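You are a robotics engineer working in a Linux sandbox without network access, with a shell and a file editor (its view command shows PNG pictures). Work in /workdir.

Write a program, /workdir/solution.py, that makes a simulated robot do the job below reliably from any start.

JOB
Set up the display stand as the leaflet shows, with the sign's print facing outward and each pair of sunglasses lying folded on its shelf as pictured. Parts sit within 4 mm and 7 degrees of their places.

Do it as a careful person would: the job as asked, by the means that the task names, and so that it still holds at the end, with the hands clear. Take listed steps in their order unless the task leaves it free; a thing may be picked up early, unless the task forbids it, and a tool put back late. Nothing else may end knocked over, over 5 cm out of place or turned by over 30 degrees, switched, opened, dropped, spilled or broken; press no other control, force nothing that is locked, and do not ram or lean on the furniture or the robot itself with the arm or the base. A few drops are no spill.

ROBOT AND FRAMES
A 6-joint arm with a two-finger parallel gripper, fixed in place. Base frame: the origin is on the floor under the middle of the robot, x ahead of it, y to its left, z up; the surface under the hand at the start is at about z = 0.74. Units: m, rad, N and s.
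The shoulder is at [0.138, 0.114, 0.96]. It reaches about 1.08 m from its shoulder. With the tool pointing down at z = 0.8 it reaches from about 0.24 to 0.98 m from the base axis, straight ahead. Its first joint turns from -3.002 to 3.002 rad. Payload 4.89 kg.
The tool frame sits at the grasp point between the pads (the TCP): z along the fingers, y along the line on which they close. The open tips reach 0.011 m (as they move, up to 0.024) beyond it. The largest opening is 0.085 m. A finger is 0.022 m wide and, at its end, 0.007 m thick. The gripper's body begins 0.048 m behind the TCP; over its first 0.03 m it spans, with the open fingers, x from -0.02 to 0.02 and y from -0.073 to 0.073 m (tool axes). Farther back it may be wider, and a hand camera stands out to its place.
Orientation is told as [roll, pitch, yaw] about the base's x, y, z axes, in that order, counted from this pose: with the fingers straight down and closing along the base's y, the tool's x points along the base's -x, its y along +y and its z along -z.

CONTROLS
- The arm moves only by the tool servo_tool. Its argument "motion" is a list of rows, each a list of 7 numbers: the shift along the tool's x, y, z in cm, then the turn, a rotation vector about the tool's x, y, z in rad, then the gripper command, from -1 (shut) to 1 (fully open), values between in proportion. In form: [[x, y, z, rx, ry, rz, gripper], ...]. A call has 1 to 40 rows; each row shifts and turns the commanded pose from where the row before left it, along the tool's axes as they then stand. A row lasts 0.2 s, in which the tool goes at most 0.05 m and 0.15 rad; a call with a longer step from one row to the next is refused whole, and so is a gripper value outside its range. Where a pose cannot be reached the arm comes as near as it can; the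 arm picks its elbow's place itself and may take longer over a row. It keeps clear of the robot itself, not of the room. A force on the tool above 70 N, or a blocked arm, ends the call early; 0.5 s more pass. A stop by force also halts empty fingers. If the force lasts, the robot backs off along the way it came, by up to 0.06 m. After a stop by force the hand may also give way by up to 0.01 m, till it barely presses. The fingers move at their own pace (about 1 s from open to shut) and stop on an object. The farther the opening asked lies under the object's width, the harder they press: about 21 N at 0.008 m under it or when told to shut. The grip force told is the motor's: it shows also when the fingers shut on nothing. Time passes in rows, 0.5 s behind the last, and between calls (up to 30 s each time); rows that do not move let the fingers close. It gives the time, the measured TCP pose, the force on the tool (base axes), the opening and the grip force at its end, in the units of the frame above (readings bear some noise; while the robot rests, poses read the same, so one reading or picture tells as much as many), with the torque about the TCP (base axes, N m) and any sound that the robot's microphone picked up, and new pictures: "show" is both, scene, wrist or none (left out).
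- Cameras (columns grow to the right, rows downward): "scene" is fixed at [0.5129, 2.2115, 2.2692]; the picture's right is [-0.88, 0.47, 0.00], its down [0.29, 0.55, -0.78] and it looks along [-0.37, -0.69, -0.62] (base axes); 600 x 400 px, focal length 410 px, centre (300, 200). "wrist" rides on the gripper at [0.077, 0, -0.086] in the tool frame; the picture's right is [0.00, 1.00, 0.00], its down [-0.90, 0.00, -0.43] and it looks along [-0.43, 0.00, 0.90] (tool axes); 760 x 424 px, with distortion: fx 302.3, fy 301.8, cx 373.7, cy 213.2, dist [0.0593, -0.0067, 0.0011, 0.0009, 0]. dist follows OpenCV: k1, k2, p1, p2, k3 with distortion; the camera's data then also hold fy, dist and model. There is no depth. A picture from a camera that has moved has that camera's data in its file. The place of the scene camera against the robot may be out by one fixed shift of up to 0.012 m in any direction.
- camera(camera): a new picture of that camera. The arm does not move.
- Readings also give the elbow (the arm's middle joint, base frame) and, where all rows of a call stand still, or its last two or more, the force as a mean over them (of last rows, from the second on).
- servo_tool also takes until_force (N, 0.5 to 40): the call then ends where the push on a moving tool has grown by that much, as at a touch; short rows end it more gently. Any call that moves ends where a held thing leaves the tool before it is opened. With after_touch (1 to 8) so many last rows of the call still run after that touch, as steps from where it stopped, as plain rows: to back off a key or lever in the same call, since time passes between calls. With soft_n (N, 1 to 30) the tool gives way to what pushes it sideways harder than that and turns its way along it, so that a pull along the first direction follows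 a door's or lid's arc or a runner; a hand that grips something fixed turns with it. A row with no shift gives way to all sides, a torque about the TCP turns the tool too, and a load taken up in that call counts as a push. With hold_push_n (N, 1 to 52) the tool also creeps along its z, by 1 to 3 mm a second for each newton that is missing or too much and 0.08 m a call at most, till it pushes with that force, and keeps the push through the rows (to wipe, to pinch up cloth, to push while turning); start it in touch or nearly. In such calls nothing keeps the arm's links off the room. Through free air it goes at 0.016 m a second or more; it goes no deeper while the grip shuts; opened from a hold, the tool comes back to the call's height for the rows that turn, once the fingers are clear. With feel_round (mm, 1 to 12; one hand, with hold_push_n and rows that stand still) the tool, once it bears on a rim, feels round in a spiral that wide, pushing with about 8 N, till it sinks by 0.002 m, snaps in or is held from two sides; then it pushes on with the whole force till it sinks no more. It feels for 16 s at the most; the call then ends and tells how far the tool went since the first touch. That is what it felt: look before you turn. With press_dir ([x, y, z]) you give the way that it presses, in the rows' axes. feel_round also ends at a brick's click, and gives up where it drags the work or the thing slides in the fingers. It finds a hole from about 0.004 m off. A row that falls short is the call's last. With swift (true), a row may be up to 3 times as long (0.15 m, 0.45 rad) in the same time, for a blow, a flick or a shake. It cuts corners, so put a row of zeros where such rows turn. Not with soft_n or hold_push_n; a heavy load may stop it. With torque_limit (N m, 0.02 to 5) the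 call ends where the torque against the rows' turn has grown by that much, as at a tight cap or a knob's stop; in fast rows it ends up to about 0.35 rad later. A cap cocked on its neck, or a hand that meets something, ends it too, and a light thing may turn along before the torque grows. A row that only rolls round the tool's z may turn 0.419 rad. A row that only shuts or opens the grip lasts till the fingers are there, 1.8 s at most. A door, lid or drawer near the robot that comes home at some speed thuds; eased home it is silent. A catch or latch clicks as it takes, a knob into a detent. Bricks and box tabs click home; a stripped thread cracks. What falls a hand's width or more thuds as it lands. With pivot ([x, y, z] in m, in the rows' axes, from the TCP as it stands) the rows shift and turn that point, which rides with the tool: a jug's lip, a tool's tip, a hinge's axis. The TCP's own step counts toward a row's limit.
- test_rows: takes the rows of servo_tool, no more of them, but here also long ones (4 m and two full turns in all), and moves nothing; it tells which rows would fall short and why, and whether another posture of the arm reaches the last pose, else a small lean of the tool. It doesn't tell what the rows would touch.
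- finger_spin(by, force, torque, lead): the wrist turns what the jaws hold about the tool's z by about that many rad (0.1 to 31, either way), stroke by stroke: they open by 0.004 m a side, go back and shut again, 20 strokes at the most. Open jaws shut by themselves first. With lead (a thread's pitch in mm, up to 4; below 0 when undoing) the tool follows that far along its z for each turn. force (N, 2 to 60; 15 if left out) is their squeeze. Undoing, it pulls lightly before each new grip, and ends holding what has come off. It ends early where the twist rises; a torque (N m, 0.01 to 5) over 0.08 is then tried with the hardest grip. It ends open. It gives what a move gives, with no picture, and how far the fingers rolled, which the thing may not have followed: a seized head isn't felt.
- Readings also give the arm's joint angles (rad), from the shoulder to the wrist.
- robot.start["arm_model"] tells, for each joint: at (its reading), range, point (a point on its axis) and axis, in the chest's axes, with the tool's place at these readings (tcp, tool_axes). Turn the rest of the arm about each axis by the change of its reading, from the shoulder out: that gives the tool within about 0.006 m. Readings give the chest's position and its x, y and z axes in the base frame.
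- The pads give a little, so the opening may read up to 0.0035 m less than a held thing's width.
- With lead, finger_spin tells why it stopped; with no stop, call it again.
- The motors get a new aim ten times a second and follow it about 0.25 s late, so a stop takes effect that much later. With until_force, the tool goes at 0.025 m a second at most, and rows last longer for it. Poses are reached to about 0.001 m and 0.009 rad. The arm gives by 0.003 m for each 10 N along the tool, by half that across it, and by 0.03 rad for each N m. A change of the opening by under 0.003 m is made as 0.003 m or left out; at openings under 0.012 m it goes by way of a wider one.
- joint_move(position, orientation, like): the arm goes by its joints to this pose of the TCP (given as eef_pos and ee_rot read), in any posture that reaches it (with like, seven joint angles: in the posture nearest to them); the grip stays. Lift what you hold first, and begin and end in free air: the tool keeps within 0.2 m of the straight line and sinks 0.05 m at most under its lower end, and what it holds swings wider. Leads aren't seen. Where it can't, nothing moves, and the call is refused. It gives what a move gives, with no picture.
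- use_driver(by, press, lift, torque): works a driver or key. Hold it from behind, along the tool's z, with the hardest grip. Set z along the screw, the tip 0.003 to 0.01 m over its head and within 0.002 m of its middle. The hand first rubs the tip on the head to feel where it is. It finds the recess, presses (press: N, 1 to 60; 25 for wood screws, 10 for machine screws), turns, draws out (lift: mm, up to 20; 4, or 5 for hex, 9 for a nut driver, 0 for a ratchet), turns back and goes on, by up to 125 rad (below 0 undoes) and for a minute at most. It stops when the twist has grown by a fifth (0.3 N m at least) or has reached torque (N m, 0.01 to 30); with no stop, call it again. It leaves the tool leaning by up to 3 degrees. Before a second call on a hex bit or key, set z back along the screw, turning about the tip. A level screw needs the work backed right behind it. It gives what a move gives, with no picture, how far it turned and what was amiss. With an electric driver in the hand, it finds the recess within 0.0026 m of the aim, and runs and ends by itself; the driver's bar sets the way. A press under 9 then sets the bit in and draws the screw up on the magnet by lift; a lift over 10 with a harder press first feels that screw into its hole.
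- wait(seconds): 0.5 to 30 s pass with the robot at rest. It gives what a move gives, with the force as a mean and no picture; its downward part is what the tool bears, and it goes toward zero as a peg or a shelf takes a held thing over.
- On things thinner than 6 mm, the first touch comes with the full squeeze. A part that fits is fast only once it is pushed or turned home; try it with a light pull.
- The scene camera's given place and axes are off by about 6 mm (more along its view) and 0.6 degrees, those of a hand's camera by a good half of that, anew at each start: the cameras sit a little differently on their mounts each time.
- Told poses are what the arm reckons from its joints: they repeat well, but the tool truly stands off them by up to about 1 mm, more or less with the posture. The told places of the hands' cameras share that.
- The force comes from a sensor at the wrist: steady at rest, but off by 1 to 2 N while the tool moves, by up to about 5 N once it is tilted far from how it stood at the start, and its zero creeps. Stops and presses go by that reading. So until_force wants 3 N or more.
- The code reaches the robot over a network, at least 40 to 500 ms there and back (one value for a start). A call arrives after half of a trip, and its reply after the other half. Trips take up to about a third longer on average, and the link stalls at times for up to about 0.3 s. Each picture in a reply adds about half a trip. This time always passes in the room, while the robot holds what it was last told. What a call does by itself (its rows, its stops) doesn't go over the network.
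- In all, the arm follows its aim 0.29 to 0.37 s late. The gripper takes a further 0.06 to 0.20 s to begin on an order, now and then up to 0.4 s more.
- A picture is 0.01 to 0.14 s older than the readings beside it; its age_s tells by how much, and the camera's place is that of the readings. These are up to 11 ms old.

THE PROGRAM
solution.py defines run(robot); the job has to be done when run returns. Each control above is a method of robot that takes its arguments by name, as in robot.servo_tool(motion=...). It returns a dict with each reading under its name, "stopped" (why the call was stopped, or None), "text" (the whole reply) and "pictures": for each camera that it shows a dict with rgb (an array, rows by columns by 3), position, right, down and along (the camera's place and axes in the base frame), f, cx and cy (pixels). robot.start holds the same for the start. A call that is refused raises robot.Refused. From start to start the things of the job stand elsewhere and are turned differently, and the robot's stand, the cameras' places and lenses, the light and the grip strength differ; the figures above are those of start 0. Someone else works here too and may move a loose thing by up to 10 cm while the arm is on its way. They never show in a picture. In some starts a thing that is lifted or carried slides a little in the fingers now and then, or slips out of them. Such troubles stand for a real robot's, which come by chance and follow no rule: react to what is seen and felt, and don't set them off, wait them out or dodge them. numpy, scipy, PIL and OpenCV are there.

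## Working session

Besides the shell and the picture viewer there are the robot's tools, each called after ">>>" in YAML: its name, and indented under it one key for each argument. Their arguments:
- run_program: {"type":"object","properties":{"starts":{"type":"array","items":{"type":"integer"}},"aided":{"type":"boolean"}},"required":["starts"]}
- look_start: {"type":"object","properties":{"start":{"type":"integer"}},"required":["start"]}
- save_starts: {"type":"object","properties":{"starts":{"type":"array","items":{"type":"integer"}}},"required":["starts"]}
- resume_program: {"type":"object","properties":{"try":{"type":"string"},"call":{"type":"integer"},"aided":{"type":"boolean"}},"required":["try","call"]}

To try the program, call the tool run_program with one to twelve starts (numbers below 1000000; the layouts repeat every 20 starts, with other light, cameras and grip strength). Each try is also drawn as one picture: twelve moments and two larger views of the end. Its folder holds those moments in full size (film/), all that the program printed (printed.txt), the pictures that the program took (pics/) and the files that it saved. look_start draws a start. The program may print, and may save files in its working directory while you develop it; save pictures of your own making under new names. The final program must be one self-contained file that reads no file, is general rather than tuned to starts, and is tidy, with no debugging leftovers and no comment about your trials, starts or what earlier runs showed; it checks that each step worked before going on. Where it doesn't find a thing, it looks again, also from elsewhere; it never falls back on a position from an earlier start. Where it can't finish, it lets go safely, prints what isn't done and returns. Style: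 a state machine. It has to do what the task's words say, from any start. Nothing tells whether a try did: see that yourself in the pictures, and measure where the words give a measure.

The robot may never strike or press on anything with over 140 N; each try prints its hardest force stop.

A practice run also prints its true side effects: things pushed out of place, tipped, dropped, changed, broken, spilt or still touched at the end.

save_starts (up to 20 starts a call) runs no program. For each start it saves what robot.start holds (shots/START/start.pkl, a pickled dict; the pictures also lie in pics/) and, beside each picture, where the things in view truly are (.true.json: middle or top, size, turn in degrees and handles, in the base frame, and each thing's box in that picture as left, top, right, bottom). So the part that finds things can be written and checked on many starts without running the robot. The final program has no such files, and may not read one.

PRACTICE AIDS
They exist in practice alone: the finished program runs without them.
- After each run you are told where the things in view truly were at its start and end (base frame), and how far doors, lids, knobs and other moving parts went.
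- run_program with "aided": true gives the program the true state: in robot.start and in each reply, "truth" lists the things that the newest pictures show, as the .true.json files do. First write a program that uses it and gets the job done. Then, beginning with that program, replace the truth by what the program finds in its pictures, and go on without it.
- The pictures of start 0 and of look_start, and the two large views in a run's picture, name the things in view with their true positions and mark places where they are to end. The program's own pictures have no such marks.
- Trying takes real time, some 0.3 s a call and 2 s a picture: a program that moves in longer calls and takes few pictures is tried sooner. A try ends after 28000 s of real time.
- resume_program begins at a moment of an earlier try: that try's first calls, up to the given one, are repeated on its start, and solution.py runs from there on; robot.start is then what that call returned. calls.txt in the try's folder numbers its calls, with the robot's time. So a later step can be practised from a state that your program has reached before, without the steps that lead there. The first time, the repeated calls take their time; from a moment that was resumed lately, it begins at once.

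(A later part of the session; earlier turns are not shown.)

```bash
cd /workdir && cat src/a_geometry.py src/b_vision.py
```

```text
"""Sets up the sunglasses display stand as its leaflet shows."""
import cv2
import numpy as np
from scipy.optimize import least_squares
from scipy.spatial.transform import Rotation

MM = 0.001
DEG = np.pi / 180
UP = np.array([0.0, 0.0, 1.0])


# ---------------------------------------------------------------- geometry

def turn(x=0.0, y=0.0, z=0.0):
    """Rotation matrix of a rotation vector."""
    return Rotation.from_rotvec([x, y, z]).as_matrix()


def rotvec(rot):
    return Rotation.from_matrix(rot).as_rotvec()


def frame(pos=(0, 0, 0), rot=None):
    pose = np.eye(4)
    pose[:3, 3] = pos
    if rot is not None:
        pose[:3, :3] = rot
    return pose


def inverse(pose):
    return frame(-pose[:3, :3].T @ pose[:3, 3], pose[:3, :3].T)


def carry(pose, points):
    """Points of a frame, seen from outside it."""
    return np.asarray(points, float) @ pose[:3, :3].T + pose[:3, 3]


def shifted(pose, by):
    return frame(pose[:3, 3] + by, pose[:3, :3])


def swung(pose, point, spin):
    """A pose turned about a point by a rotation vector."""
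    return frame(point, turn(*spin)) @ frame(-point) @ pose


def wrap(angle):
    return (angle + np.pi) % (2 * np.pi) - np.pi


def unit(vectors):
    return vectors / np.maximum(np.linalg.norm(vectors, axis=-1, keepdims=True), 1e-12)


def heading(vector):
    return np.arctan2(vector[1], vector[0])


def slant(pose):
    """The angle by which a frame's z leans from the vertical."""
    return np.arccos(np.clip(pose[2, 2], -1, 1))


def gap(a, b):
    """Distance and angle between two poses."""
    return np.linalg.norm(a[:3, 3] - b[:3, 3]), np.linalg.norm(rotvec(a[:3, :3].T @ b[:3, :3]))


def ramp(values, low, high):
    return np.clip((values - low) / (high - low), 0, 1)


class Box:
    """A block between two corners, given in the axes of a pose."""

    def __init__(self, low, high, pose=None):
        self.low, self.high = np.minimum(low, high).astype(float), np.maximum(low, high).astype(float)
        self.pose = np.eye(4) if pose is None else pose

    def at(self, pose):
        return Box(self.low, self.high, pose @ self.pose)

    def grown(self, by):
        return Box(self.low - by, self.high + by, self.pose)

    def corners(self):
        picks = np.array([[i & 1, i >> 1 & 1, i >> 2] for i in range(8)])
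        return carry(self.pose, self.low + picks * (self.high - self.low))

    def skin(self, step):
        """Points on the faces."""
        counts = np.ceil((self.high - self.low) / step).astype(int) + 1
        index = np.indices(counts).reshape(3, -1).T
        index = index[((index == 0) | (index == counts - 1)).any(1)]
        return carry(self.pose, self.low + index / (counts - 1) * (self.high - self.low))

    def distance(self, points):
        """Distance of points from the block, below zero inside it."""
        local = carry(inverse(self.pose), points)
        out = np.maximum(self.low - local, local - self.high)
        return np.linalg.norm(np.maximum(out, 0), axis=-1) + np.minimum(out.max(-1), 0)

    def hides(self, eye, points):
        """Whether the block stands between the eye and each point."""
        back = inverse(self.pose)
        start = carry(back, eye)
        way = carry(back, points) - start
        way[np.abs(way) < 1e-9] = 1e-9
        a, b = (self.low - start) / way, (self.high - start) / way
        enter, leave = np.minimum(a, b).max(-1), np.maximum(a, b).min(-1)
        return (enter < leave) & (enter < 1) & (leave > 0)


def block(x, y, z):
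    """A box from its three spans in millimetres."""
    low, high = np.array([x, y, z], float).T * MM
    return Box(low, high)


# ---------------------------------------------------------------- the hand

MAX_OPENING = 0.085
FINGERS_DOWN = np.diag([-1.0, 1.0, -1.0])
CAMERA_MOUNT = frame([0.0768, 0, -0.086], turn(y=-25.43 * DEG) @ turn(z=np.pi / 2))


def tool_pose(reply):
    return frame(reply["eef_pos"], Rotation.from_euler("xyz", reply["ee_rot"]).as_matrix() @ FINGERS_DOWN)


def tip_reach(opening):
    """How far the fingertips stand beyond the tool's frame; the fingers swing on links."""
    return np.sqrt(0.05715 ** 2 - (opening / 2 - 0.0054) ** 2) - 0.0325


def finger_boxes(opening):
    """Pads, finger backs and links, in the tool's frame."""
    tip, pad = tip_reach(opening) / MM, opening / 2 / MM
    boxes = []
    for side in (1, -1):
        boxes += [block((-11, 11), (side * pad, side * (pad + 8)), (tip - 38, tip)),
                  block((-8, 8), (side * pad, side * (pad + 15)), (tip - 38, tip - 7)),
                  block((-15, 15), (side * (pad + 1), side * (pad + 24)), (tip - 52, tip - 30)),
                  block((-20, 20), (side * max(pad - 8, 3), side * max(pad + 28, 48)), (-48, tip - 42))]
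    return boxes


BODY_BOXES = [block((-20, 20), (-73, 73), (-78, -48)), block((-42, 42), (-73, 73), (-150, -78)),
              block((40, 105), (-50, 50), (-135, -70)), block((-50, 50), (-50, 50), (-280, -150))]
# ---------------------------------------------------------------- pictures

class Camera:
    """What is learnt about the hand's camera: its seat on the hand and its colour cast."""

    def __init__(self):
        self.mount = CAMERA_MOUNT
        self.cast = np.zeros(2)
        self.level = 135.0

    def balance(self, views):
        """Takes the table top, the commonest near-grey that is not warm, as neutral."""
        tint = np.concatenate([view.tint()[::4, ::4][view.img[::4, ::4].min(2) > 60] for view in views])
        counts, edges = np.histogramdd(tint, bins=40, range=[(-0.3, 0.1), (-0.25, 0.2)])
        peak = np.unravel_index(cv2.GaussianBlur(counts, (0, 0), 1.5).argmax(), counts.shape)
        self.cast = np.array([(edge[i] + edge[i + 1]) / 2 for edge, i in zip(edges, peak)])
        for view in views:
            view.cues.clear()


def yellowness(img):
    """Near 0.8 on brass in any light; a small glare next to brass is a glint on it."""
    warm = img @ np.float32([0.7, 0.3, 0])
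    share = (warm - img[..., 2]) / (warm + 12)
    _, labels, stats, _ = cv2.connectedComponentsWithStats((img[..., 1] > 215).astype(np.uint8))
    on_brass = np.bincount(labels[cv2.dilate(share, np.ones((5, 5))) > 0.62], minlength=len(stats)) > 2
    glints = (on_brass & (stats[:, cv2.CC_STAT_AREA] < 1500))[labels].astype(np.float32)
    return share + np.maximum(0.75 - share, 0) * np.minimum(1.6 * cv2.GaussianBlur(glints, (0, 0), 0.8), 1)


class View:
    """A picture of the hand's camera with the pose that it was taken from."""

    def __init__(self, camera, reply, load=()):
        picture = reply["pictures"]["wrist"]
        self.camera = camera
        self.tool = tool_pose(reply)
        img = cv2.GaussianBlur(np.asarray(picture["rgb"], np.float32), (0, 0), 0.7)
        self.layers = np.dstack([img, 160 * yellowness(img)])
        self.img = self.layers[..., :3]
        self.focal = np.array([picture["f"], picture.get("fy", picture["f"])])
        self.centre = np.array([picture["cx"], picture["cy"]])
        self.dist = np.array(picture.get("dist", np.zeros(5)), float)
        self.size = np.array(self.img.shape[1::-1])
        self.opening = min(reply["grip_width"], MAX_OPENING)
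        self.hand = [box.at(self.tool) for box in finger_boxes(self.opening)]
        self.load = [box.at(self.tool) for box in load]
        self.cues = {}

    @property
    def eye(self):
        return carry(self.tool, self.camera.mount[:3, 3])

    def project(self, points, mount=None):
        local = carry(inverse(self.tool @ (self.camera.mount if mount is None else mount)), points)
        depth = np.maximum(local[..., 2], 1e-3)
        x, y = np.clip(local[..., 0] / depth, -2, 2), np.clip(local[..., 1] / depth, -2, 2)
        k1, k2, p1, p2, k3 = self.dist
        r2 = x * x + y * y
        gain = 1 + r2 * (k1 + r2 * (k2 + r2 * k3))
        bent = [x * gain + 2 * p1 * x * y + p2 * (r2 + 2 * x * x), y * gain + p1 * (r2 + 2 * y * y) + 2 * p2 * x * y]
        return np.stack(bent, -1) * self.focal + self.centre

    def sees(self, points, blocks=()):
        """Whether each point lies in the picture and behind neither the hand nor one of the blocks."""
        pixels = self.project(points)
        seen = ((pixels > 4) & (pixels < self.size - 5)).all(-1)
        for box in [box.grown(0.7 * MM) for box in self.hand] + list(blocks):
            seen &= ~box.hides(self.eye, points)
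        return seen

    @staticmethod
    def sample(image, pixels):
        return cv2.remap(image, pixels.astype(np.float32, copy=False), None, cv2.INTER_LINEAR)

    def tint(self):
        logs = np.log(self.img + 6)
        return logs[..., [0, 2]] - logs[..., 1:2]

    def cover(self, boxes):
        """For each pixel, the height up to which it is accounted for by the hand or by one of (height, box)."""
        heights = np.zeros(self.img.shape[:2], np.float32)
        for height, box in sorted(boxes, key=lambda pair: pair[0]) + [(2, box) for box in self.hand + self.load]:
            pixels = self.project(box.grown(2 * MM).skin(0.015))
            pixels = pixels[(np.abs(pixels - self.centre) < 2 * self.focal).all(1)]
            if len(pixels):
                cv2.fillConvexPoly(heights, cv2.convexHull(pixels.astype(np.int32)), float(height))
        return heights

    def cue(self, name):
        """How much each pixel looks like the named stuff, from 0 to 1; "not ..." gives the rest."""
        if name.startswith("not "):
            return 1 - self.cue(name[4:])
        if not self.cues:
            self._find_cues()
        return self.cues[name]

    def _find_cues(self):
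        red, blue = np.moveaxis(self.tint() - self.camera.cast, 2, 0)
        grey = self.img.mean(2)
        table = (np.abs(red) < 0.04) & (np.abs(blue) < 0.06) & (grey > 60) & (grey < 200)
        level = np.percentile(grey[table], 70) if table.mean() > 0.03 else self.camera.level
        light, brightest = grey / level, self.img.max(2) / level
        cues = {
            "dark": ramp(brightest, 0.62, 0.42),
            "black": ramp(cv2.erode(brightest, np.ones((4, 4), np.uint8)), 0.75, 0.5),
            "white": ramp(light, 1.12, 1.28) * ramp(red - blue, 0.23, 0.15),
            "walnut": ramp(red, 0.12, 0.2) * ramp(light, 1.25, 1.05) * ramp(blue, -0.8, -0.6),
            "yellow": ramp(blue, -0.55, -0.85) * ramp(red, 0.0, 0.1),
            "pink": ramp(red, 0.2, 0.32) * ramp(blue + 0.2 * red, 0.05, 0.15) * ramp(brightest, 0.6, 0.8),
            "teal": ramp(red, -0.2, -0.45),
            "print": ramp(cv2.morphologyEx(np.log(grey + 10), cv2.MORPH_TOPHAT, np.ones((9, 9), np.uint8)), 0.1, 0.4),
        }
        cues["table"] = ramp(np.hypot(red, blue), 0.12, 0.07) * ramp(grey, 35, 55) * (1 - cues["white"])
        self.cues = {name: cue.astype(np.float32) for name, cue in cues.items()}


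# ---------------------------------------------------------------- fitting outlines

ANY, BRIGHTER, DARKER, YELLOWER = (0, 0, 0, 0), (1, 1, 1, 0), (-1, -1, -1, 0), (0, 0, 0, 1)


class Edges:
    """Points on a thing's edges, each with the edge's way, the two faces that meet there and its shade.

    The shade is the red, green, blue and yellowness by which the thing differs from what lies beyond the edge.
    An outline edge counts only where the thing ends against the background, any other while its first face shows.
    """

    FIELDS = ("points", "ways", "faces", "others", "shades", "outline")

    def __init__(self, points, ways, faces, others, shades=ANY, outline=False):
        self.points = np.asarray(points, float)
        self.ways, self.faces, self.others, self.shades = (
            np.broadcast_to(unit(np.asarray(v, float)), (len(points), np.shape(v)[-1]))
            for v in (ways, faces, others, shades))
        self.outline = np.broadcast_to(outline, len(self.points))

    def __add__(self, other):
        return Edges(*(np.concatenate([getattr(self, f), getattr(other, f)]) for f in self.FIELDS))

    def at(self, pose):
        turned = (vectors @ pose[:3, :3].T for vectors in (self.ways, self.faces, self.others))
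        return Edges(carry(pose, self.points), *turned, self.shades, self.outline)

    def only(self, keep):
        return Edges(*(getattr(self, f)[keep] for f in self.FIELDS))


class Trace:
    """The contrast that one view shows across each visible edge point of a posed thing.

    Offsets count in pixels, or close up in the grain of the models.
    """

    STEP = 0.5
    GRAIN = 0.5 * MM

    def __init__(self, view, edges, pose, blocks, reach):
        rot = pose[:3, :3]
        points = carry(pose, edges.points)
        sight = unit(view.eye - points)
        first, second = ((sight * (normals @ rot.T)).sum(1) for normals in (edges.faces, edges.others))
        keep = np.where(edges.outline, first * second < 0, first > 0.1)
        keep &= np.abs((sight * (edges.ways @ rot.T)).sum(1)) < 0.985
        self.in_front = int(keep.sum())
        keep[keep] = view.sees(points[keep], blocks)
        self.view, self.edges, self.points = view, edges.only(keep), points[keep]
        self.count = len(self.points)
        if not self.count:
            return
        self.pixels = view.project(self.points)
        along = unit(view.project(self.points + self.edges.ways @ rot.T * 1e-4) - self.pixels)
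        outward = np.where(self.edges.outline[:, None], self.edges.faces + self.edges.others, self.edges.others)
        outward = view.project(self.points + outward @ rot.T * 1e-4) - self.pixels
        self.across = along[:, ::-1] * [1, -1]
        self.across *= np.where((self.across * outward).sum(1) < 0, -1, 1)[:, None]
        self.scale = np.maximum(1, self.GRAIN * view.focal[0] / np.linalg.norm(self.points - view.eye, axis=1))
        self._read(along, reach)

    def _read(self, along, reach):
        steps = np.arange(-reach - 1, reach + 1.01, self.STEP)
        line = self.pixels[:, None] + steps[:, None] * (self.across * self.scale[:, None])[:, None]
        colour = np.mean([self.view.sample(self.view.layers, line + k * along[:, None]) for k in (-1.5, 0, 1.5)], 0)
        drop = colour[:, :-2] - colour[:, 2:]
        shades = self.edges.shades[:, None]
        size = np.where(shades.any(2), np.maximum((drop * shades).sum(2), 0), np.linalg.norm(drop[..., :3], axis=2))
        size /= np.sqrt(3)
        strongest = cv2.dilate(size, np.ones((1, 13), np.uint8))
        self.steps = steps[1:-1]
        self.contrast = ramp(size, 1.5, 9) * (size / (strongest + 1e-6)) ** 2
        before, after = np.roll(size, 1, 1), np.roll(size, -1, 1)
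        peaks = (size > before) & (size >= after)
        peaks[:, [0, -1]] = False
        self.peak_weight = self.contrast * peaks
        self.peak_at = self.steps + self.STEP * peaks * (after - before) / (2 * (2 * size - before - after) + 1e-9)

    def offsets(self, points, mount=None):
        """How far across the edges these points show from the traced ones."""
        return ((self.view.project(points, mount) - self.pixels) * self.across).sum(1) / self.scale

    def slopes(self, moves):
        return np.stack([self.offsets(self.points + move * 1e-4) for move in moves], 1) / 1e-4

    def match(self, expected, width):
        """The offset of the likeliest edge near each expected offset, and how far to trust it."""
        odds = self.peak_weight * np.exp(-0.5 * ((self.peak_at - expected[:, None]) / width) ** 2)
        total = odds.sum(1)
        return (odds * self.peak_at).sum(1) / (total + 1e-9), total / (total + 0.25)

    def hits(self):
        return (self.peak_weight * (np.abs(self.peak_at) < 1.2)).max(1) > 0.3


class Fit:
    """A pose with the share of its edges that the views confirm, all and the last alone, and the share they show."""

    def __init__(self, pose, quality=0.0, latest=0.0, shown=0.0):
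        self.pose, self.quality, self.latest, self.shown = pose, quality, latest, shown


def best_shift(traces, slopes, rng):
    """Searches the moves, in units of their leeway, for the one that lays most edges on contrast."""
    contrast = np.concatenate([trace.contrast for trace in traces]).astype(np.float32)
    steps, rows = traces[0].steps, np.arange(len(contrast))
    mean, spread = np.zeros(slopes.shape[1]), np.eye(slopes.shape[1])
    for blur in (4, 3, 2, 1.5, 1):
        smooth = cv2.GaussianBlur(contrast, (25, 1), blur)
        tries = rng.multivariate_normal(mean, spread, 500)
        tries[0] = mean
        index = np.clip(np.rint((tries @ slopes.T - steps[0]) / Trace.STEP), 0, len(steps) - 1).astype(int)
        scores = smooth[rows, index].mean(1) * np.exp(-0.015 * (tries ** 2).sum(1))
        elite = tries[np.argsort(-scores)[:20]]
        mean = elite[:5].mean(0)
        spread = np.atleast_2d(np.cov(elite.T)) * 1.5 + 1e-4 * np.eye(len(mean))
    return mean


def fit_pose(edges, pose, views, leeway, blocks=(), own=(), axes=np.eye(3), about=None, held=False):
    """Moves a pose onto the pictures' edges.

    The leeway is three shifts (mm) and three turns (degrees) in the given axes. Blocks stand in the room and may
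    hide edges; so may the thing's own boxes, which move with it, and the hand's load, unless the thing is held.
    """
    leeway = np.array(leeway) * np.repeat([MM, DEG], 3)
    free = np.nonzero(leeway)[0]
    about = pose[:3, 3] if about is None else about
    rng = np.random.default_rng(0)
    state = np.zeros(len(free))

    def posed():
        step = np.zeros(6)
        step[free] = state * leeway[free]
        return shifted(swung(pose, about, axes @ step[3:]), axes @ step[:3])

    def read(reach):
        now = posed()
        hiding = [*blocks, *(box.at(now) for box in own)]
        traces = [Trace(view, edges, now, hiding + ([] if held else view.load), reach) for view in views]
        return [trace for trace in traces if trace.count], max(trace.count / max(trace.in_front, 1) for trace in traces)

    for widths, reach in (((), 30), ((2, 1.5, 1, 1), 8), ((1, 0.8, 0.7, 0.7), 5)):
        traces, _ = read(reach)
        if sum(trace.count for trace in traces) < 12:
            return Fit(pose)
        slopes = [trace.slopes([axes[:, i] if i < 3 else np.cross(axes[:, i - 3], trace.points - about)
                                for i in free]) * leeway[free] for trace in traces]
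        every = np.concatenate(slopes)
        step = np.zeros(len(free)) if widths else best_shift(traces, every, rng)
        for width in widths:
            found, trust = np.concatenate([trace.match(s @ step, width) for trace, s in zip(traces, slopes)], 1)
            weighted = every.T * trust * min(1, 40 / len(every))
            stiffness = weighted @ every / 0.25 + np.eye(len(free))
            step = np.linalg.solve(stiffness, weighted @ found / 0.25 - state)
        state = state + step
    traces, shown = read(5)
    if not traces:
        return Fit(pose)
    hits = [trace.hits() for trace in traces]
    return Fit(posed(), np.concatenate(hits).mean(), hits[-1].mean() * (traces[-1].view is views[-1]), shown)


def calibrate(camera, edges, views, poses):
    """Finds the camera's seat from views of one level thing, each with its own fit; gives the thing's Fit."""
    start, first = camera.mount, frame(poses[-1][:3, 3], turn(z=heading(poses[-1][:, 0])))
    state = np.zeros(10)
    doubt = np.repeat([8 * MM, 0.8 * DEG], 3)

    def unpack(x):
        return start @ frame(x[:3], turn(*x[3:6])), frame(first[:3, 3] + x[6:9], turn(z=x[9]) @ first[:3, :3])

    for width in (1.5, 1.5, 1, 0.7):
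        traces = [trace for trace in (Trace(v, edges, p, (), 6) for v, p in zip(views, poses)) if trace.count]
        matches = [trace.match(np.zeros(trace.count), width) for trace in traces]

        def misses(x):
            mount, pose = unpack(x)
            return np.concatenate([x[:6] / doubt] + [
                np.sqrt(trust) * (trace.offsets(carry(pose, trace.edges.points), mount) - found)
                for trace, (found, trust) in zip(traces, matches)])

        state = least_squares(misses, state, x_scale=1e-3, loss="soft_l1").x
        camera.mount, pose = unpack(state)
        poses = [pose] * len(views)
    traces = [Trace(view, edges, pose, (), 5) for view in views]
    return Fit(pose, min(trace.hits().mean() for trace in traces if trace.count))


# ---------------------------------------------------------------- searching for things

class Chart:
    """A patch of the room seen from above: the views' cues, laid onto level planes."""

    def __init__(self, views, middle, radius, cell):
        self.views, self.middle, self.radius, self.cell = views, middle, radius, cell
        self.pad = int(0.25 / cell)
        self.size = 2 * int(radius / cell) + 1
        steps = (np.arange(self.size + 2 * self.pad) - self.size // 2 - self.pad) * cell
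        self.xs, self.ys = middle[0] + steps, middle[1] + steps
        self.index = np.stack(np.meshgrid(*[np.arange(len(steps)) / 4] * 2), -1).astype(np.float32)
        self.ignore(())

    def covers(self, pose, margin=0.0):
        return np.abs(pose[:2, 3] - self.middle[:2]).max() < self.radius + margin

    def ignore(self, boxes):
        """Leaves out the pixels that boxes account for, each of (height, box) on the planes under its height."""
        self.hidden = [view.cover(boxes) for view in self.views]
        self.layers = {}

    def blend(self, cue, pixels, heights):
        """The mean cue at some points, given by their pixels in each view; 0.4 where no view shows them."""
        total, seen = 0.2, 0.5
        for view, hidden, where in zip(self.views, self.hidden, pixels):
            free = View.sample(2 - hidden, where) > 2 - heights - 4 * MM
            total, seen = total + View.sample(view.cue(cue), where) * free, seen + free
        return np.float32(total / seen)

    def layer(self, cue, level):
        """The cue on the plane at so many cells' height."""
        if (cue, level) not in self.layers:
            x, y = np.meshgrid(self.xs[::4], self.ys[::4], indexing="ij")
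            plane = np.stack([x, y, np.full_like(x, level * self.cell)], -1)
            pixels = (View.sample(view.project(plane).astype(np.float32), self.index) for view in self.views)
            self.layers[cue, level] = self.blend(cue, pixels, level * self.cell)
        return self.layers[cue, level]

    def rate(self, marks, pose):
        """How well a thing in this pose suits the cues."""
        posed = [(cue, carry(pose, points)[None]) for cue, points in marks]
        rates = [self.blend(cue, [view.project(points) for view in self.views], points[..., 2]) for cue, points in posed]
        return np.prod([rate.mean() for rate in rates]) ** (1 / len(marks))

    def clearings(self, height):
        """Places on the bare table, and how far it is bare round each."""
        bare = self.layer("table", round(height / self.cell)) > 0.65
        room = cv2.distanceTransform(bare.astype(np.uint8), cv2.DIST_L2, 5)[::4, ::4] * self.cell
        i, j = np.nonzero(room)
        return np.stack([self.xs[4 * i], self.ys[4 * j], np.full(len(i), height)], 1), room[i, j]

    def score(self, marks, pose):
        """For each cell, how well a thing of this height and turn would suit the cues there."""
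        result = np.ones((self.size, self.size), np.float32)
        for cue, points in marks:
            total = np.zeros_like(result)
            spots = carry(pose, points) / self.cell
            for (i, j), level in zip(np.rint(spots[:, :2]).astype(int) + self.pad, np.rint(spots[:, 2] / 2) * 2):
                total += self.layer(cue, level)[i:i + self.size, j:j + self.size]
            result *= total / len(points)
        return result ** (1 / len(marks))

    def search(self, marks, rests, count):
        """The best few places for a thing that lies in one of the given rests: [(score, pose)]."""
        best, which = np.zeros((self.size, self.size), np.float32), np.zeros((self.size, self.size), int)
        for number, rest in enumerate(rests):
            score = self.score(marks, rest)
            which[score > best] = number
            best = np.maximum(best, score)
        found, apart = [], int(0.015 / self.cell)
        for _ in range(count):
            i, j = np.unravel_index(best.argmax(), best.shape)
            place = [self.xs[i + self.pad], self.ys[j + self.pad], 0]
            found.append((float(best[i, j]), shifted(rests[which[i, j]], place)))
            best[max(i - apart, 0):i + apart + 1, max(j - apart, 0):j + apart + 1] = 0
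        return found
```

```bash
cd /workdir && cat src/c_models.py src/d_arm.py
```

```text
# ---------------------------------------------------------------- the parts

TABLE = 0.74
TRAY_FLOOR = 0.745
BASE_TOP = 0.768


def spots(xs, ys, zs):
    """A grid of points, from millimetres."""
    return np.array([[x, y, z] for x in xs for y in ys for z in zs], float) * MM


def loop_edges(corners, step, hollow=False, shade=ANY):
    """The upper edge of a wall that runs anticlockwise through the corners (millimetres)."""
    corners = np.asarray(corners, float) * MM
    points, ways = [], []
    for a, b in zip(corners, np.roll(corners, -1, 0)):
        count = max(1, round(np.linalg.norm(b - a) / step))
        points += [a + (b - a) * (i + 0.5) / count for i in range(count)]
        ways += [unit(b - a)] * count
    return Edges(points, ways, UP, unit(np.cross(ways, UP)) * (-1 if hollow else 1), shade)


def rounded(corners):
    """A closed line with twice the corners, on a smooth curve through the given ones."""
    ahead, beyond, behind = (np.roll(corners, step, 0) for step in (-1, -2, 1))
    return np.stack([corners, (9 * (corners + ahead) - beyond - behind) / 16], 1).reshape(-1, 3)


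def oblong(x, y, z, length, width, radius=0):
    """Corners of a level oblong, which may be rounded."""
    corners = []
    for quarter, (i, j) in enumerate(((1, 1), (-1, 1), (-1, -1), (1, -1))):
        for angle in (np.linspace(0, 1, 4 if radius else 1) + quarter) * np.pi / 2:
            corners.append([x + i * (length / 2 - radius) + radius * np.cos(angle),
                            y + j * (width / 2 - radius) + radius * np.sin(angle), z])
    return corners


def box_edges(box, counts, shade=ANY, bevel=0.0):
    """The outline of a block, with so many points on each edge along x, y and z; its upright ends may be bevelled."""
    parts, size = [], box.high - box.low
    for axis, count in enumerate(counts):
        a, b = (axis + 1) % 3, (axis + 2) % 3
        for i in (-1, 1):
            for j in (-1, 1):
                points = np.tile((box.low + box.high) / 2, (count, 1))
                points[:, axis] += np.linspace(-1, 1, count) * max(size[axis] / 2 - 2 * MM, 0.5 * MM)
                points[:, [a, b]] += (size[[a, b]] - bevel * (axis != 2)) * [i / 2, j / 2]
                parts.append(Edges(points, np.eye(3)[axis], i * np.eye(3)[a], j * np.eye(3)[b], shade, True))
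    return sum(parts[1:], parts[0]).at(box.pose)


def bar(start, end, width, thickness):
    """A flat bar between two points (millimetres)."""
    way, length = unit(end - start), np.linalg.norm(end - start)
    across = unit(np.cross(UP, way))
    pose = frame(start * MM, np.stack([way, across, np.cross(way, across)], 1))
    return block((0, length), (-width / 2, width / 2), (-thickness / 2, thickness / 2)).at(pose)


class Grip:
    """A way to take a part: the tool's pose in the part's frame, and the openings before, on and after it.

    A grip on a fallen part does not lead to the seat: the part is set down on the table, at the roll with which it
    lands. With a pivot it lands on that far edge first, and is then laid over it like a page.
    """

    def __init__(self, tips, rot, openings, cost=0.0, lands=None, pivot=None):
        self.opening, self.width, self.release = np.array(openings) * MM
        self.pose = frame(np.array(tips) * MM - rot[:, 2] * tip_reach(self.width), rot)
        self.cost, self.lands, self.pivot = cost, lands, pivot

    def squared(self, hold):
        """A part's pose in the tool's frame after the pads have centred it and turned it flat against them."""
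        pitch = rotvec(hold[:3, :3] @ self.pose[:3, :3])[1]
        rot = turn(y=pitch) @ self.pose[:3, :3].T
        return frame(carry(hold, self.pose[:3, 3]) * [1, 0, 1] - rot @ self.pose[:3, 3], rot)

    def landing(self, rest, hold):
        """The tool's poses that leave the part in this rest. Over a pivot, the part swivels between the pads."""
        if self.pivot is None:
            return [rest @ inverse(hold)]
        edge = carry(rest, np.array(self.pivot) * MM)
        axis, raised = unit(np.cross(rest[:3, 3] - edge, UP)), edge[2] - TABLE
        pinch, steep, poses = [-8 * MM, 0, tip_reach(self.width) - 3 * MM], 72 * DEG, []
        for angle in np.linspace(steep, raised / abs(self.pivot[0] * MM) + 3 * DEG, 9):
            tool = shifted(swung(rest, edge, axis * angle), -UP * raised) @ inverse(hold)
            swivel = tool[:3, 1] * np.sign(tool[:3, 1] @ axis) * 1.4 * (steep - angle)
            poses.append(swung(tool, carry(tool, pinch), swivel))
        return poses


def from_above(count):
    return [turn(z=2 * np.pi * i / count) @ FINGERS_DOWN for i in range(count)]


def aslant(corner, up, side, tilt=50):
    """Fingertips and axes of a hand that leans to one side, camera uppermost, with its pads' lowest corner there."""
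    sine, cosine = np.sin(tilt * DEG), np.cos(tilt * DEG)
    x, z = np.array([[sine, -cosine], [-cosine, -sine]]) @ [up, side]
    return np.add(corner, 11 * x), np.stack([x, np.cross(z, x), z], 1)


class Fall:
    """A way in which a part may come to lie, rolled about its x. Without grips it has to be tipped over.

    Screens are the boxes with which the part hides its own edges.
    """

    play = (4, 4, 3, 7, 4, 7)

    def __init__(self, roll, marks, edges, grips=(), screens=()):
        self.lean = turn(x=roll * DEG)
        self.marks, self.edges, self.grips, self.screens = marks, edges, grips, screens


class Part:
    """A thing on the table. Its frame lies in its middle, with z up as it stands in the display.

    It rides with its holder, which is the hand, the base, or None while it lies loose. Twins counts the turns about
    z that leave it the same, and depth is how far it sinks into its seat. Marks are the cues to search for, and
    rests the poses in which it is laid out. Play is how far a loose one may lie off the pose found, along,
    across and up, and slack how far a held one may lie off its grip, in the tool's axes (millimetres and degrees).
    Proof is the share of its edges that a close picture has to confirm.
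    """

    twins = 1
    depth = 0
    proof = 0.6
    lean = np.eye(3)
    play = (4, 4, 2, 0, 0, 8)
    slack = (0.6, 0.5, 0.6, 0.5, 0.6, 0.6)
    falls = screens = ()
    support = tray = holder = local = last = None

    @property
    def pose(self):
        return self.local if self.holder is None else self.holder.pose @ self.local

    def put(self, pose, holder=None):
        """Notes where the part is; None if that is not known."""
        self.holder, self.local = holder, pose if holder is None else inverse(holder.pose) @ pose
        self.last = self.last if pose is None else pose

    def solids(self):
        return [] if self.local is None else [box.at(self.pose) for box in self.boxes]

    def heights(self, pose):
        """The heights of its lowest and highest corners in this pose."""
        corners = np.concatenate([carry(pose, box.corners()) for box in self.boxes])
        return corners[:, 2].min(), corners[:, 2].max()

    def alike(self, pose):
        """The poses in which the part looks as it does in this one."""
        return [pose @ frame(rot=turn(z=2 * np.pi * i / self.twins)) for i in range(self.twins)]

    def way(self, pose):
        """The marks, edges, play and grips for this pose: the part's own while it is upright, else a fall's."""
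        return max([self, *self.falls], key=lambda way: pose[2, :3] @ way.lean[2])

    def lying(self, floor, span, step, lean=np.eye(3)):
        """Its poses on a floor, at some lean and turned about the vertical in steps (degrees)."""
        height = floor - self.heights(frame(rot=lean))[0]
        return [frame(UP * height, turn(z=angle * DEG) @ lean) for angle in np.arange(0, span, step)]

    def corrected(self, pose, views):
        """The pose, with what the outline alone leaves open."""
        return pose


class Base(Part):
    name = "base"
    HOLES = {"short": (-56, -50), "medium": (56, 4), "tall": (-56, 58)}
    SLOT = (66, -62)
    TOP = 14

    def __init__(self):
        self.boxes = [block((-110, 110), (-90, 90), (-14, 14))]
        self.edges = loop_edges(oblong(0, 0, self.TOP, 219.5, 179.5, 12), 12 * MM)
        self.edges += loop_edges(oblong(*self.SLOT, self.TOP, 71.5, 6.2), 6 * MM, True, BRIGHTER)
        for hole in self.HOLES.values():
            self.edges += loop_edges(oblong(*hole, self.TOP, 13, 13), 4 * MM, True, BRIGHTER)
        around = np.concatenate([spots((-122, 122), range(-75, 76, 30), [-6]),
                                 spots(range(-90, 91, 30), (-102, 102), [-6])])
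        holes = np.concatenate([spots([x], [y], [self.TOP]) for x, y in self.HOLES.values()]
                               + [spots((40, 66, 92), [self.SLOT[1]], [self.TOP])])
        self.marks = [("walnut", spots((-100, -70, -30, 10, 40, 70, 100), (-80, -30, 25, 80), [self.TOP])),
                      ("not walnut", around), ("dark", holes)]
        self.rests = self.lying(TABLE, 360, 4)


class Leaflet(Part):
    """The leaflet is a tent card; its frame lies in the middle of the front's lower edge."""

    name = "leaflet"

    def __init__(self):
        lean = frame(rot=turn(x=-26.8 * DEG))
        self.boxes = [block((-212, 212), (-2, 30), (0, 297)).at(lean), block((-212, 212), (110, 200), (0, 240))]
        margin = np.concatenate([spots(range(-200, 201, 40), [0], [8]), spots((-202, 202), [0], range(30, 151, 30))])
        self.marks = [("white", carry(lean, margin)), ("not white", spots(range(-200, 201, 40), [-12], [0])),
                      ("not white", carry(lean, spots((-224, 224), [0], range(0, 121, 30))))]
        self.rests = [frame(UP * TABLE, turn(z=angle * DEG)) for angle in range(0, 360, 3)]


class Tray(Part):
    """Its frame lies on the table under its middle; fittings are the blocks that stand in it."""

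    def __init__(self, fittings):
        self.edges = box_edges(block((-125, 125), (-135, 135), (0, 11)), (25, 27, 0), YELLOWER)
        rims = [block((121 * side, 125 * side), (-135, 135), (0, 11)) for side in (1, -1)]
        rims += [block((-125, 125), (131 * side, 135 * side), (0, 11)) for side in (1, -1)]
        self.boxes = [block((-125, 125), (-135, 135), (0, 5))] + rims + fittings


class PostTray(Tray):
    name = "post tray"
    HOLDERS = {"short": (-95, -83), "medium": (-95, 0), "tall": (-95, 83)}

    def __init__(self):
        holders = [block((x - 12, x + 12), (y - 12, y + 12), (5, 23)) for x, y in self.HOLDERS.values()]
        rails = [block((x - 3, x + 3), (y - 15, y + 15), (5, 20)) for x in (-25, 85) for y in (-83, 0, 83)]
        super().__init__(holders + rails)


class SampleTray(Tray):
    name = "sample tray"
    HOLDER = (95, 0)

    def __init__(self):
        super().__init__([block((87, 103), (-40, 40), (5, 19))])


class Post(Part):
    twins = 4
    depth = 20 * MM
    proof = 0.45

    def __init__(self, base, tray, size, length):
        self.name, self.support, self.tray, self.top = size + " post", base, tray, length / 2
        top = self.top
        self.place = frame(np.array([*base.HOLES[size], base.TOP + top]) * MM - UP * self.depth)
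        self.home = frame(np.array([*tray.HOLDERS[size], 5 + top]) * MM)
        self.boxes = [block((-6, 6), (-6, 6), (-top, top))]
        self.edges = box_edges(self.boxes[0], (6, 6, 8 + length // 20), YELLOWER, 0.7 * MM)
        self.marks = [("yellow", spots([0], [0], np.linspace(24 - top, top - 3, 6))),
                      ("yellow", spots([0], [0], (top - 11, top - 3))),
                      ("not yellow", spots([0], [0], (top + 18, top + 26))),
                      ("not yellow", spots((-14, 14), (-14, 14), (top - 4, 24 - top)))]
        self.rests = self.lying(TRAY_FLOOR, 90, 30)
        openings = 44, 12, 34
        self.grips = [Grip((0, 0, max(top - 33, 27 - top)), rot, openings) for rot in from_above(4)]
        marks = [("yellow", spots([0], [3], np.linspace(3 - top, top - 3, 8))),
                 ("yellow", spots([0], [3], (4 - top, top - 4))),
                 ("not yellow", spots([0], [0], (-top - 10, top + 10))),
                 ("not yellow", spots((-16, 16), [0], (5 - top, 0, top - 5)))]
        grips = [Grip(*aslant((0, y, z * end), (0, 1, 0), UP * end, tilt), (opening, 12, 34), cost + more, roll)
                 for end, upright in ((1, 0), (-1, 180))
                 for y, opening, more in ((-4, 34, 0), (-4, 22, 0.5), (-1, 34, 1), (-1, 22, 1.5))
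                 for z, tilt, cost, roll in ((0, 50, 0, upright), (top / 2, 50, 1, upright),
                                             (0, 0, 5, 90), (top - 4, 0, 6, 90))]
        self.falls = [Fall(90, marks, box_edges(self.boxes[0], (4, 4, 8 + length // 10), YELLOWER), grips)]

    def seat(self):
        return self.support.pose @ self.place

    def corrected(self, pose, views):
        """The pose, turned as its holder is while it stands in the tray."""
        if self.tray.pose is None or gap(pose, self.tray.pose @ self.home)[0] > 3 * MM:
            return pose
        return frame(pose[:3, 3], self.tray.pose[:3, :3])


class Sign(Part):
    """The print is on the upper half of the face towards -y."""

    name = "sign"
    depth = 20 * MM
    slack = (0.8, 0.5, 0.6, 0.5, 1, 1.5)

    def __init__(self, base, tray):
        self.support, self.tray = base, tray
        self.place = frame(np.array([*base.SLOT, base.TOP + 31]) * MM - UP * self.depth)
        self.home = frame(np.array([*tray.HOLDER, 36]) * MM, turn(z=np.pi / 2))
        self.boxes = [block((-35, 35), (-2.5, 2.5), (-31, 31))]
        self.edges = box_edges(self.boxes[0], (14, 2, 14), DARKER)
        face = spots((-28, -14, 0, 14, 28), [0], (-10, 2, 14, 26))
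        self.marks = [("black", face), ("black", face), ("not black", spots((-47, 47), [0], (-10, 10, 28))),
                      ("not black", spots((-25, 0, 25), (-30, 30), (-10, 28)))]
        self.rests = self.lying(TRAY_FLOOR, 180, 7.5)
        openings = 85, 70, 82
        self.grips = [Grip((0, 0, 1), turn(z=side * np.pi / 2) @ FINGERS_DOWN, openings, cost)
                      for side, cost in ((1, 0), (-1, 1))]
        around = np.concatenate([spots((-42, 42), [0], (-24, 0, 24)), spots((-28, 0, 28), [0], (-38, 38))])
        marks = [("black", spots((-30, -15, 0, 15, 30), [0], (-26, -13, 0, 13, 26))), ("not black", around)]
        self.falls = [Fall(180, [(cue, -points) for cue, points in self.marks], self.edges,
                           [Grip(*aslant((0, -9, 9), -UP, (0, -1, 0)), openings, 0, -90)])]
        for side in (-1, 1):
            up, roll = np.array([0, side, 0]), 90 * side
            grips = [Grip(*aslant(-2 * up + UP * z * end, up, UP * end), (78, 70, 82), cost + abs(z) / 15, lands)
                     for end, cost, lands in ((1, 0, 0), (-1, 3 * (side < 0), 180)) for z in (0, 15)]
            grips += [Grip(*aslant(-2 * up + along * offset, up, along, 0), (width + 8, width, width + 12), 5, roll)
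                      for along, width in ((UP, 70), (-UP, 70), (np.eye(3)[0], 62), (-np.eye(3)[0], 62))
                      for offset in (-10, 11, 32)]
            self.falls.append(Fall(roll, marks, self.edges, grips))

    def seat(self):
        return self.support.pose @ self.place

    def corrected(self, pose, views):
        """The pose, or that half turn of it which has the print where the views show fine bright lines."""
        poses = [pose @ frame(rot=np.diag(signs)) for signs in ((1, 1, 1), (-1, -1, 1), (-1, 1, -1), (1, -1, -1))]
        votes = [0.05 * way[2, 2] + 0.02 * (way is poses[0]) for way in poses]
        for number, way in enumerate(poses):
            lines = [carry(way, spots(range(-26, 27, 2), [-2.5], rows)) for rows in ((19, 17, 15), (-4, -6, -8))]
            for view in views:
                seen = view.sees(lines[0], view.load) & view.sees(lines[1], view.load)
                if unit(view.eye - way[:3, 3]) @ way[:3, 1] < -0.2 and seen.mean() > 0.3:
                    ink, blank = (view.sample(view.cue("print"), view.project(line[seen])[None]).mean()
                                  for line in lines)
                    votes[number] += np.clip(ink - blank - 0.2, -0.2, 0.4)
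        return poses[int(np.argmax(votes))]


class Shelf(Part):
    twins = 2
    depth = 14 * MM
    play = (4, 4, 3, 5, 3, 8)

    def __init__(self, post):
        self.name, self.support = "shelf for the " + post.name, post
        self.boxes = [block((-79, 79), (-24, 24), (4, 11)), block((-9, 9), (-9, 9), (-11, 4))]
        self.edges = box_edges(self.boxes[0], (18, 12, 1), BRIGHTER)
        self.marks = [("white", spots((-70, -45, -15, 15, 45, 70), (-16, 0, 16), [11])),
                      ("not white", spots((-88, 88), (-16, 0, 16), [11])),
                      ("not white", spots(range(-70, 71, 28), (-33, 33), [11]))]
        self.rests = self.lying(TRAY_FLOOR, 180, 4)
        self.grips = [Grip((x, 0, z), rot, (opening, 48, 62), abs(x) / 30 + cost)
                      for rot in from_above(2) for x in (0, -20, 20, -40, 40)
                      for z, opening, cost in ((-3, 66, 0), (-3, 57, 0.3), (2, 56, 0.8), (5.5, 56, 1.1))]
        grips = [Grip(*aslant((x * end, 0, 10), -UP, (end, 0, 0), tilt), (opening, 48, 66), cost, roll, pivot)
                 for end in (1, -1) for opening in (62, 56)
                 for x, tilt, cost, roll, pivot in ((58, 50, 0, 0, (-79 * end, 0, 4)), (45, 0, 5, 180, None),
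                                                    (-23, 0, 5, 180, None))]
        self.falls = [Fall(45, self.marks, self.edges), Fall(-45, self.marks, self.edges),
                      Fall(180, self.marks, self.edges, grips)]

    def seat(self):
        post = self.support
        return frame(carry(post.pose, UP * (post.top - 4) * MM), post.support.pose[:3, :3])


class Glasses(Part):
    """Folded, lenses up, the brow towards +y. A model is the outline of one lens, the height of the middle over the
    floor with lenses up and with lenses down, and the bend and the width of an arm."""

    SLIM = ([[63.0, 1.0, 0.4], [63.4, 9.1, 2.8], [57.9, 16.0, 5.8], [45.8, 18.2, 7.4], [36.0, 18.3, 8.6],
             [26.7, 17.1, 8.4], [16.8, 14.4, 8.0], [10.3, 8.5, 6.2], [10.7, 1.0, 3.9], [13.8, -5.5, 2.0],
             [17.9, -11.9, -0.1], [25.4, -17.1, -2.2], [36.0, -18.1, -3.0], [46.9, -17.5, -3.8],
             [58.0, -14.6, -4.2], [62.3, -6.8, -2.2]], 18, 4.6, (31, 9.5), 5.5)
    BOLD = ([[59.5, 1.0, 2.3], [60.2, 8.2, 4.2], [56.3, 14.5, 6.9], [45.1, 16.3, 9.3], [36.0, 16.5, 10.6],
             [27.3, 15.9, 10.8], [17.8, 13.9, 10.7], [9.9, 8.6, 8.9], [9.2, 1.0, 6.6], [12.4, -5.9, 4.2],
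             [16.4, -13.0, 2.0], [24.3, -18.7, -0.2], [36.0, -18.9, -0.3], [47.6, -18.5, -2.2],
             [55.8, -13.2, -1.6], [58.2, -5.6, 0.5]], 20, 6.5, (35, 6.5), 8)
    SHADES = {"yellow": (0.55, 0.35, -0.75, 0), "teal": (-0.8, 0.45, 0.45, 0), "pink": (0.85, -0.5, -0.05, 0)}
    FORWARD = 4.4
    RAKE = 19
    play = (4, 4, 3, 4, 3, 8)
    slack = (1.5, 1.5, 1.5, 3, 3, 2)

    def __init__(self, shelf, colour, model):
        lens, self.below, front, bend, width = model
        self.name, self.support, shade = colour + " sunglasses", shelf, self.SHADES[colour]
        self.boxes = [block((-72, 72), (-20, 20), (-self.below, -5.5)),
                      block((-72, 72), (-21, 21), (-3, front)).at(frame(rot=turn(x=self.RAKE * DEG)))]
        lens = rounded(np.array(lens))
        left, right = (loop_edges(outline, 10 * MM, True, shade) for outline in (lens, (lens * [-1, 1, 1])[::-1]))
        self.edges = lenses = left + right
        rim = (lenses.points - lenses.others * 1.5 * MM)[::4]
        self.marks = [(colour, np.concatenate([rim, spots((-68, 68), [13], [0]), spots([0], [7], [8])])),
                      ("dark", (lenses.points + lenses.others * 7 * MM)[::4]),
                      ("not " + colour, spots((-36, 36), [0], [4]))]
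        self.rests = self.lying(TRAY_FLOOR, 360, 5)
        self.grips = [Grip((x, 0, z - self.below), rot, (60, 41, 56), float(x * rot[0, 0] < 0) + cost)
                      for x in (-36, 36) for rot in from_above(2) for z, cost in ((7, 0), (15, 4))]

        backs = Edges(lenses.points - UP * 3 * MM, lenses.ways, -UP, lenses.others, shade)
        arms = []
        for side, height in ((1, 1), (-1, 6)):
            corners = np.array([[69, 15, 9 + height / 3], [-bend[0], bend[1], height], [-66, -11, 2]])
            corners = corners * [side, 1, 1] - UP * self.below
            arms += [bar(start, end, width, 3) for start, end in zip(corners, corners[1:])]
        edges = sum((box_edges(arm, (round(arm.high[0] / 0.008), 0, 0), shade) for arm in arms), lenses + backs)
        along = np.concatenate([carry(arm.pose, np.linspace(0, arm.high * [1, 0, 0], 4)) for arm in arms])
        around = np.concatenate([spots((-84, 84), [0], [-5]), spots((-45, 0, 45), (-30, 30), (-26, 16))])
        marks = [(colour, along), (colour, rim), ("not " + colour, around)]
        prone = 180 - self.RAKE
        up = turn(x=prone * DEG)[2]
        grips = [Grip(*aslant(up * (1 - front) + (x * end, 0, 0), up, (end, 0, 0), tilt), (opening, 43, 60), *rest)
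                 for end in (1, -1) for opening, more in ((58, 0), (50, 1))
                 for x, tilt, *rest in ((45, 50, more, 0, (-72 * end, 0, -12)), (47, 0, 5 + more, prone),
                                        (-25, 0, 5 + more, prone))]
        self.falls = [Fall(65, marks, edges), Fall(-97, marks, edges),
                      Fall(prone, marks, backs, grips, [arm.grown(1.5 * MM) for arm in arms])]

    def seat(self):
        level = frame(self.support.pose[:3, 3], self.support.seat()[:3, :3])
        return level @ frame(np.array([0, -self.FORWARD, 8 + self.below]) * MM)
# ---------------------------------------------------------------- the arm

SHOULDER = np.array([0.06, 0.0, 0.96])
WRIST_RANGE = 2.95
FULL_STRETCH = 0.81


def wrist(pose):
    """The first joint's angle at a tool pose, and the middles of the wrist's joints, from the forearm on."""
    last = carry(pose, -UP * 0.242)
    pan = heading(last - SHOULDER) - np.arcsin(min(1.0, 0.134 / np.hypot(*(last - SHOULDER)[:2])))
    side = np.array([-np.sin(pan), np.cos(pan), 0])
    middle = last - 0.1 * unit(np.cross(pose[:3, 2], side))
    return pan, np.array([middle - 0.134 * side, middle, last])


def posture(pose):
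    """The first and the last joint's angle at a tool pose, and how far upper arm and forearm stretch for it."""
    pan, (first, middle, last) = wrist(pose)
    link = last - middle
    return pan, np.arctan2(pose[:3, 1] @ link, -pose[:3, 0] @ link), np.linalg.norm(first - SHOULDER)


def within_reach(pose):
    """The pose, drawn in towards the robot as far as needed."""
    while posture(pose)[2] > FULL_STRETCH - 0.01:
        pose = shifted(pose, -0.01 * unit(pose[:3, 3] * [1, 1, 0]))
    return pose


def tool_angles(pose):
    """Roll, pitch and yaw of a tool pose, the yaw counted on the side that the wrist can reach."""
    angles = Rotation.from_matrix(pose[:3, :3] @ FINGERS_DOWN).as_euler("xyz")
    pan, twist, _ = posture(pose)
    angles[2] = pan - twist + wrap(angles[2] - pan + twist)
    return angles


def between(start, end, shares):
    """Tool poses at these shares of the straight way from one pose to another."""
    first, last = tool_angles(start), tool_angles(end)
    return [frame(start[:3, 3] + (end - start)[:3, 3] * share,
                  Rotation.from_euler("xyz", first + (last - first) * share).as_matrix() @ FINGERS_DOWN)
            for share in shares]


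def viewpoint(target, distance, yaw, tilt):
    """The tool pose from which the camera looks at a point, tilted so far from straight down."""
    rot = turn(z=yaw) @ turn(y=25.4 * DEG - tilt) @ FINGERS_DOWN
    return frame(target - rot @ carry(CAMERA_MOUNT, UP * distance), rot)


class Arm:
    """Moves the tool. Rows add up on the commanded pose, which the rounded readings only scatter about."""

    def __init__(self, robot):
        self.robot, self.reading = robot, robot.start
        self.camera = Camera()
        self.command = 1.0
        self.aim, self.samples = self.pose, 1

    @property
    def pose(self):
        return tool_pose(self.reading)

    @property
    def opening(self):
        return min(self.reading["grip_width"], MAX_OPENING)

    @property
    def weight(self):
        return -self.reading["ft_force"][2]

    def send(self, rows, **options):
        """Runs rows of shifts (m) and turns; tells whether they ran to their end."""
        for first in range(0, len(rows), 40):
            some = np.array(rows[first:first + 40], float)
            motion = [[*(row[:3] * 100).tolist(), *row[3:].tolist(), self.command] for row in some]
            self.reading = self.robot.servo_tool(motion=motion, **options)
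            for row in some:
                self.aim = self.aim @ frame(row[:3], turn(*row[3:]))
            done = not self.reading["stopped"] and "out of reach" not in self.reading["text"]
            distance, angle = gap(self.aim, self.pose)
            if not done or distance > 3 * MM or angle > 1.2 * DEG:
                self.aim, self.samples = self.pose, 1
            elif some.any():
                self.samples = min(self.samples + 1, 4)
                off = inverse(self.aim) @ self.pose
                self.aim = self.aim @ frame(off[:3, 3] / self.samples, turn(*rotvec(off[:3, :3]) / self.samples))
            if not done:
                return False
        return True

    def move(self, *poses, speed=0.2, **options):
        """Goes through the poses in straight lines, easing in and out of each."""
        rows, here = [], self.aim
        for pose in poses:
            eighths = between(here, pose, np.linspace(0, 1, 9))
            distance, angle = 8 * np.max([gap(a, b) for a, b in zip(eighths, eighths[1:])], 0)
            steps = max(distance / (0.2 * speed), angle / 0.14)
            pace = np.ones(max(1, int(np.ceil(steps))))
            if steps > 1 and speed > 0.05:
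                pace = np.concatenate([[0.3, 0.7], pace[1:], [0.7, 0.3]])
            for ahead in between(here, pose, np.cumsum(pace) / pace.sum()):
                step = inverse(here) @ ahead
                rows.append([*step[:3, 3], *rotvec(step[:3, :3])])
                here = ahead
        return self.send(rows, **options)

    def rise(self, height, speed=0.1, **options):
        return self.move(shifted(self.aim, UP * height), speed=speed, **options)

    def set_opening(self, width):
        command = float(np.clip(2 * width / MAX_OPENING - 1, -1, 1))
        if command != self.command:
            self.command = command
            self.send([np.zeros(6)])

    def look(self, load):
        self.send([np.zeros(6)], show="wrist")
        return View(self.camera, self.reading, load)
```

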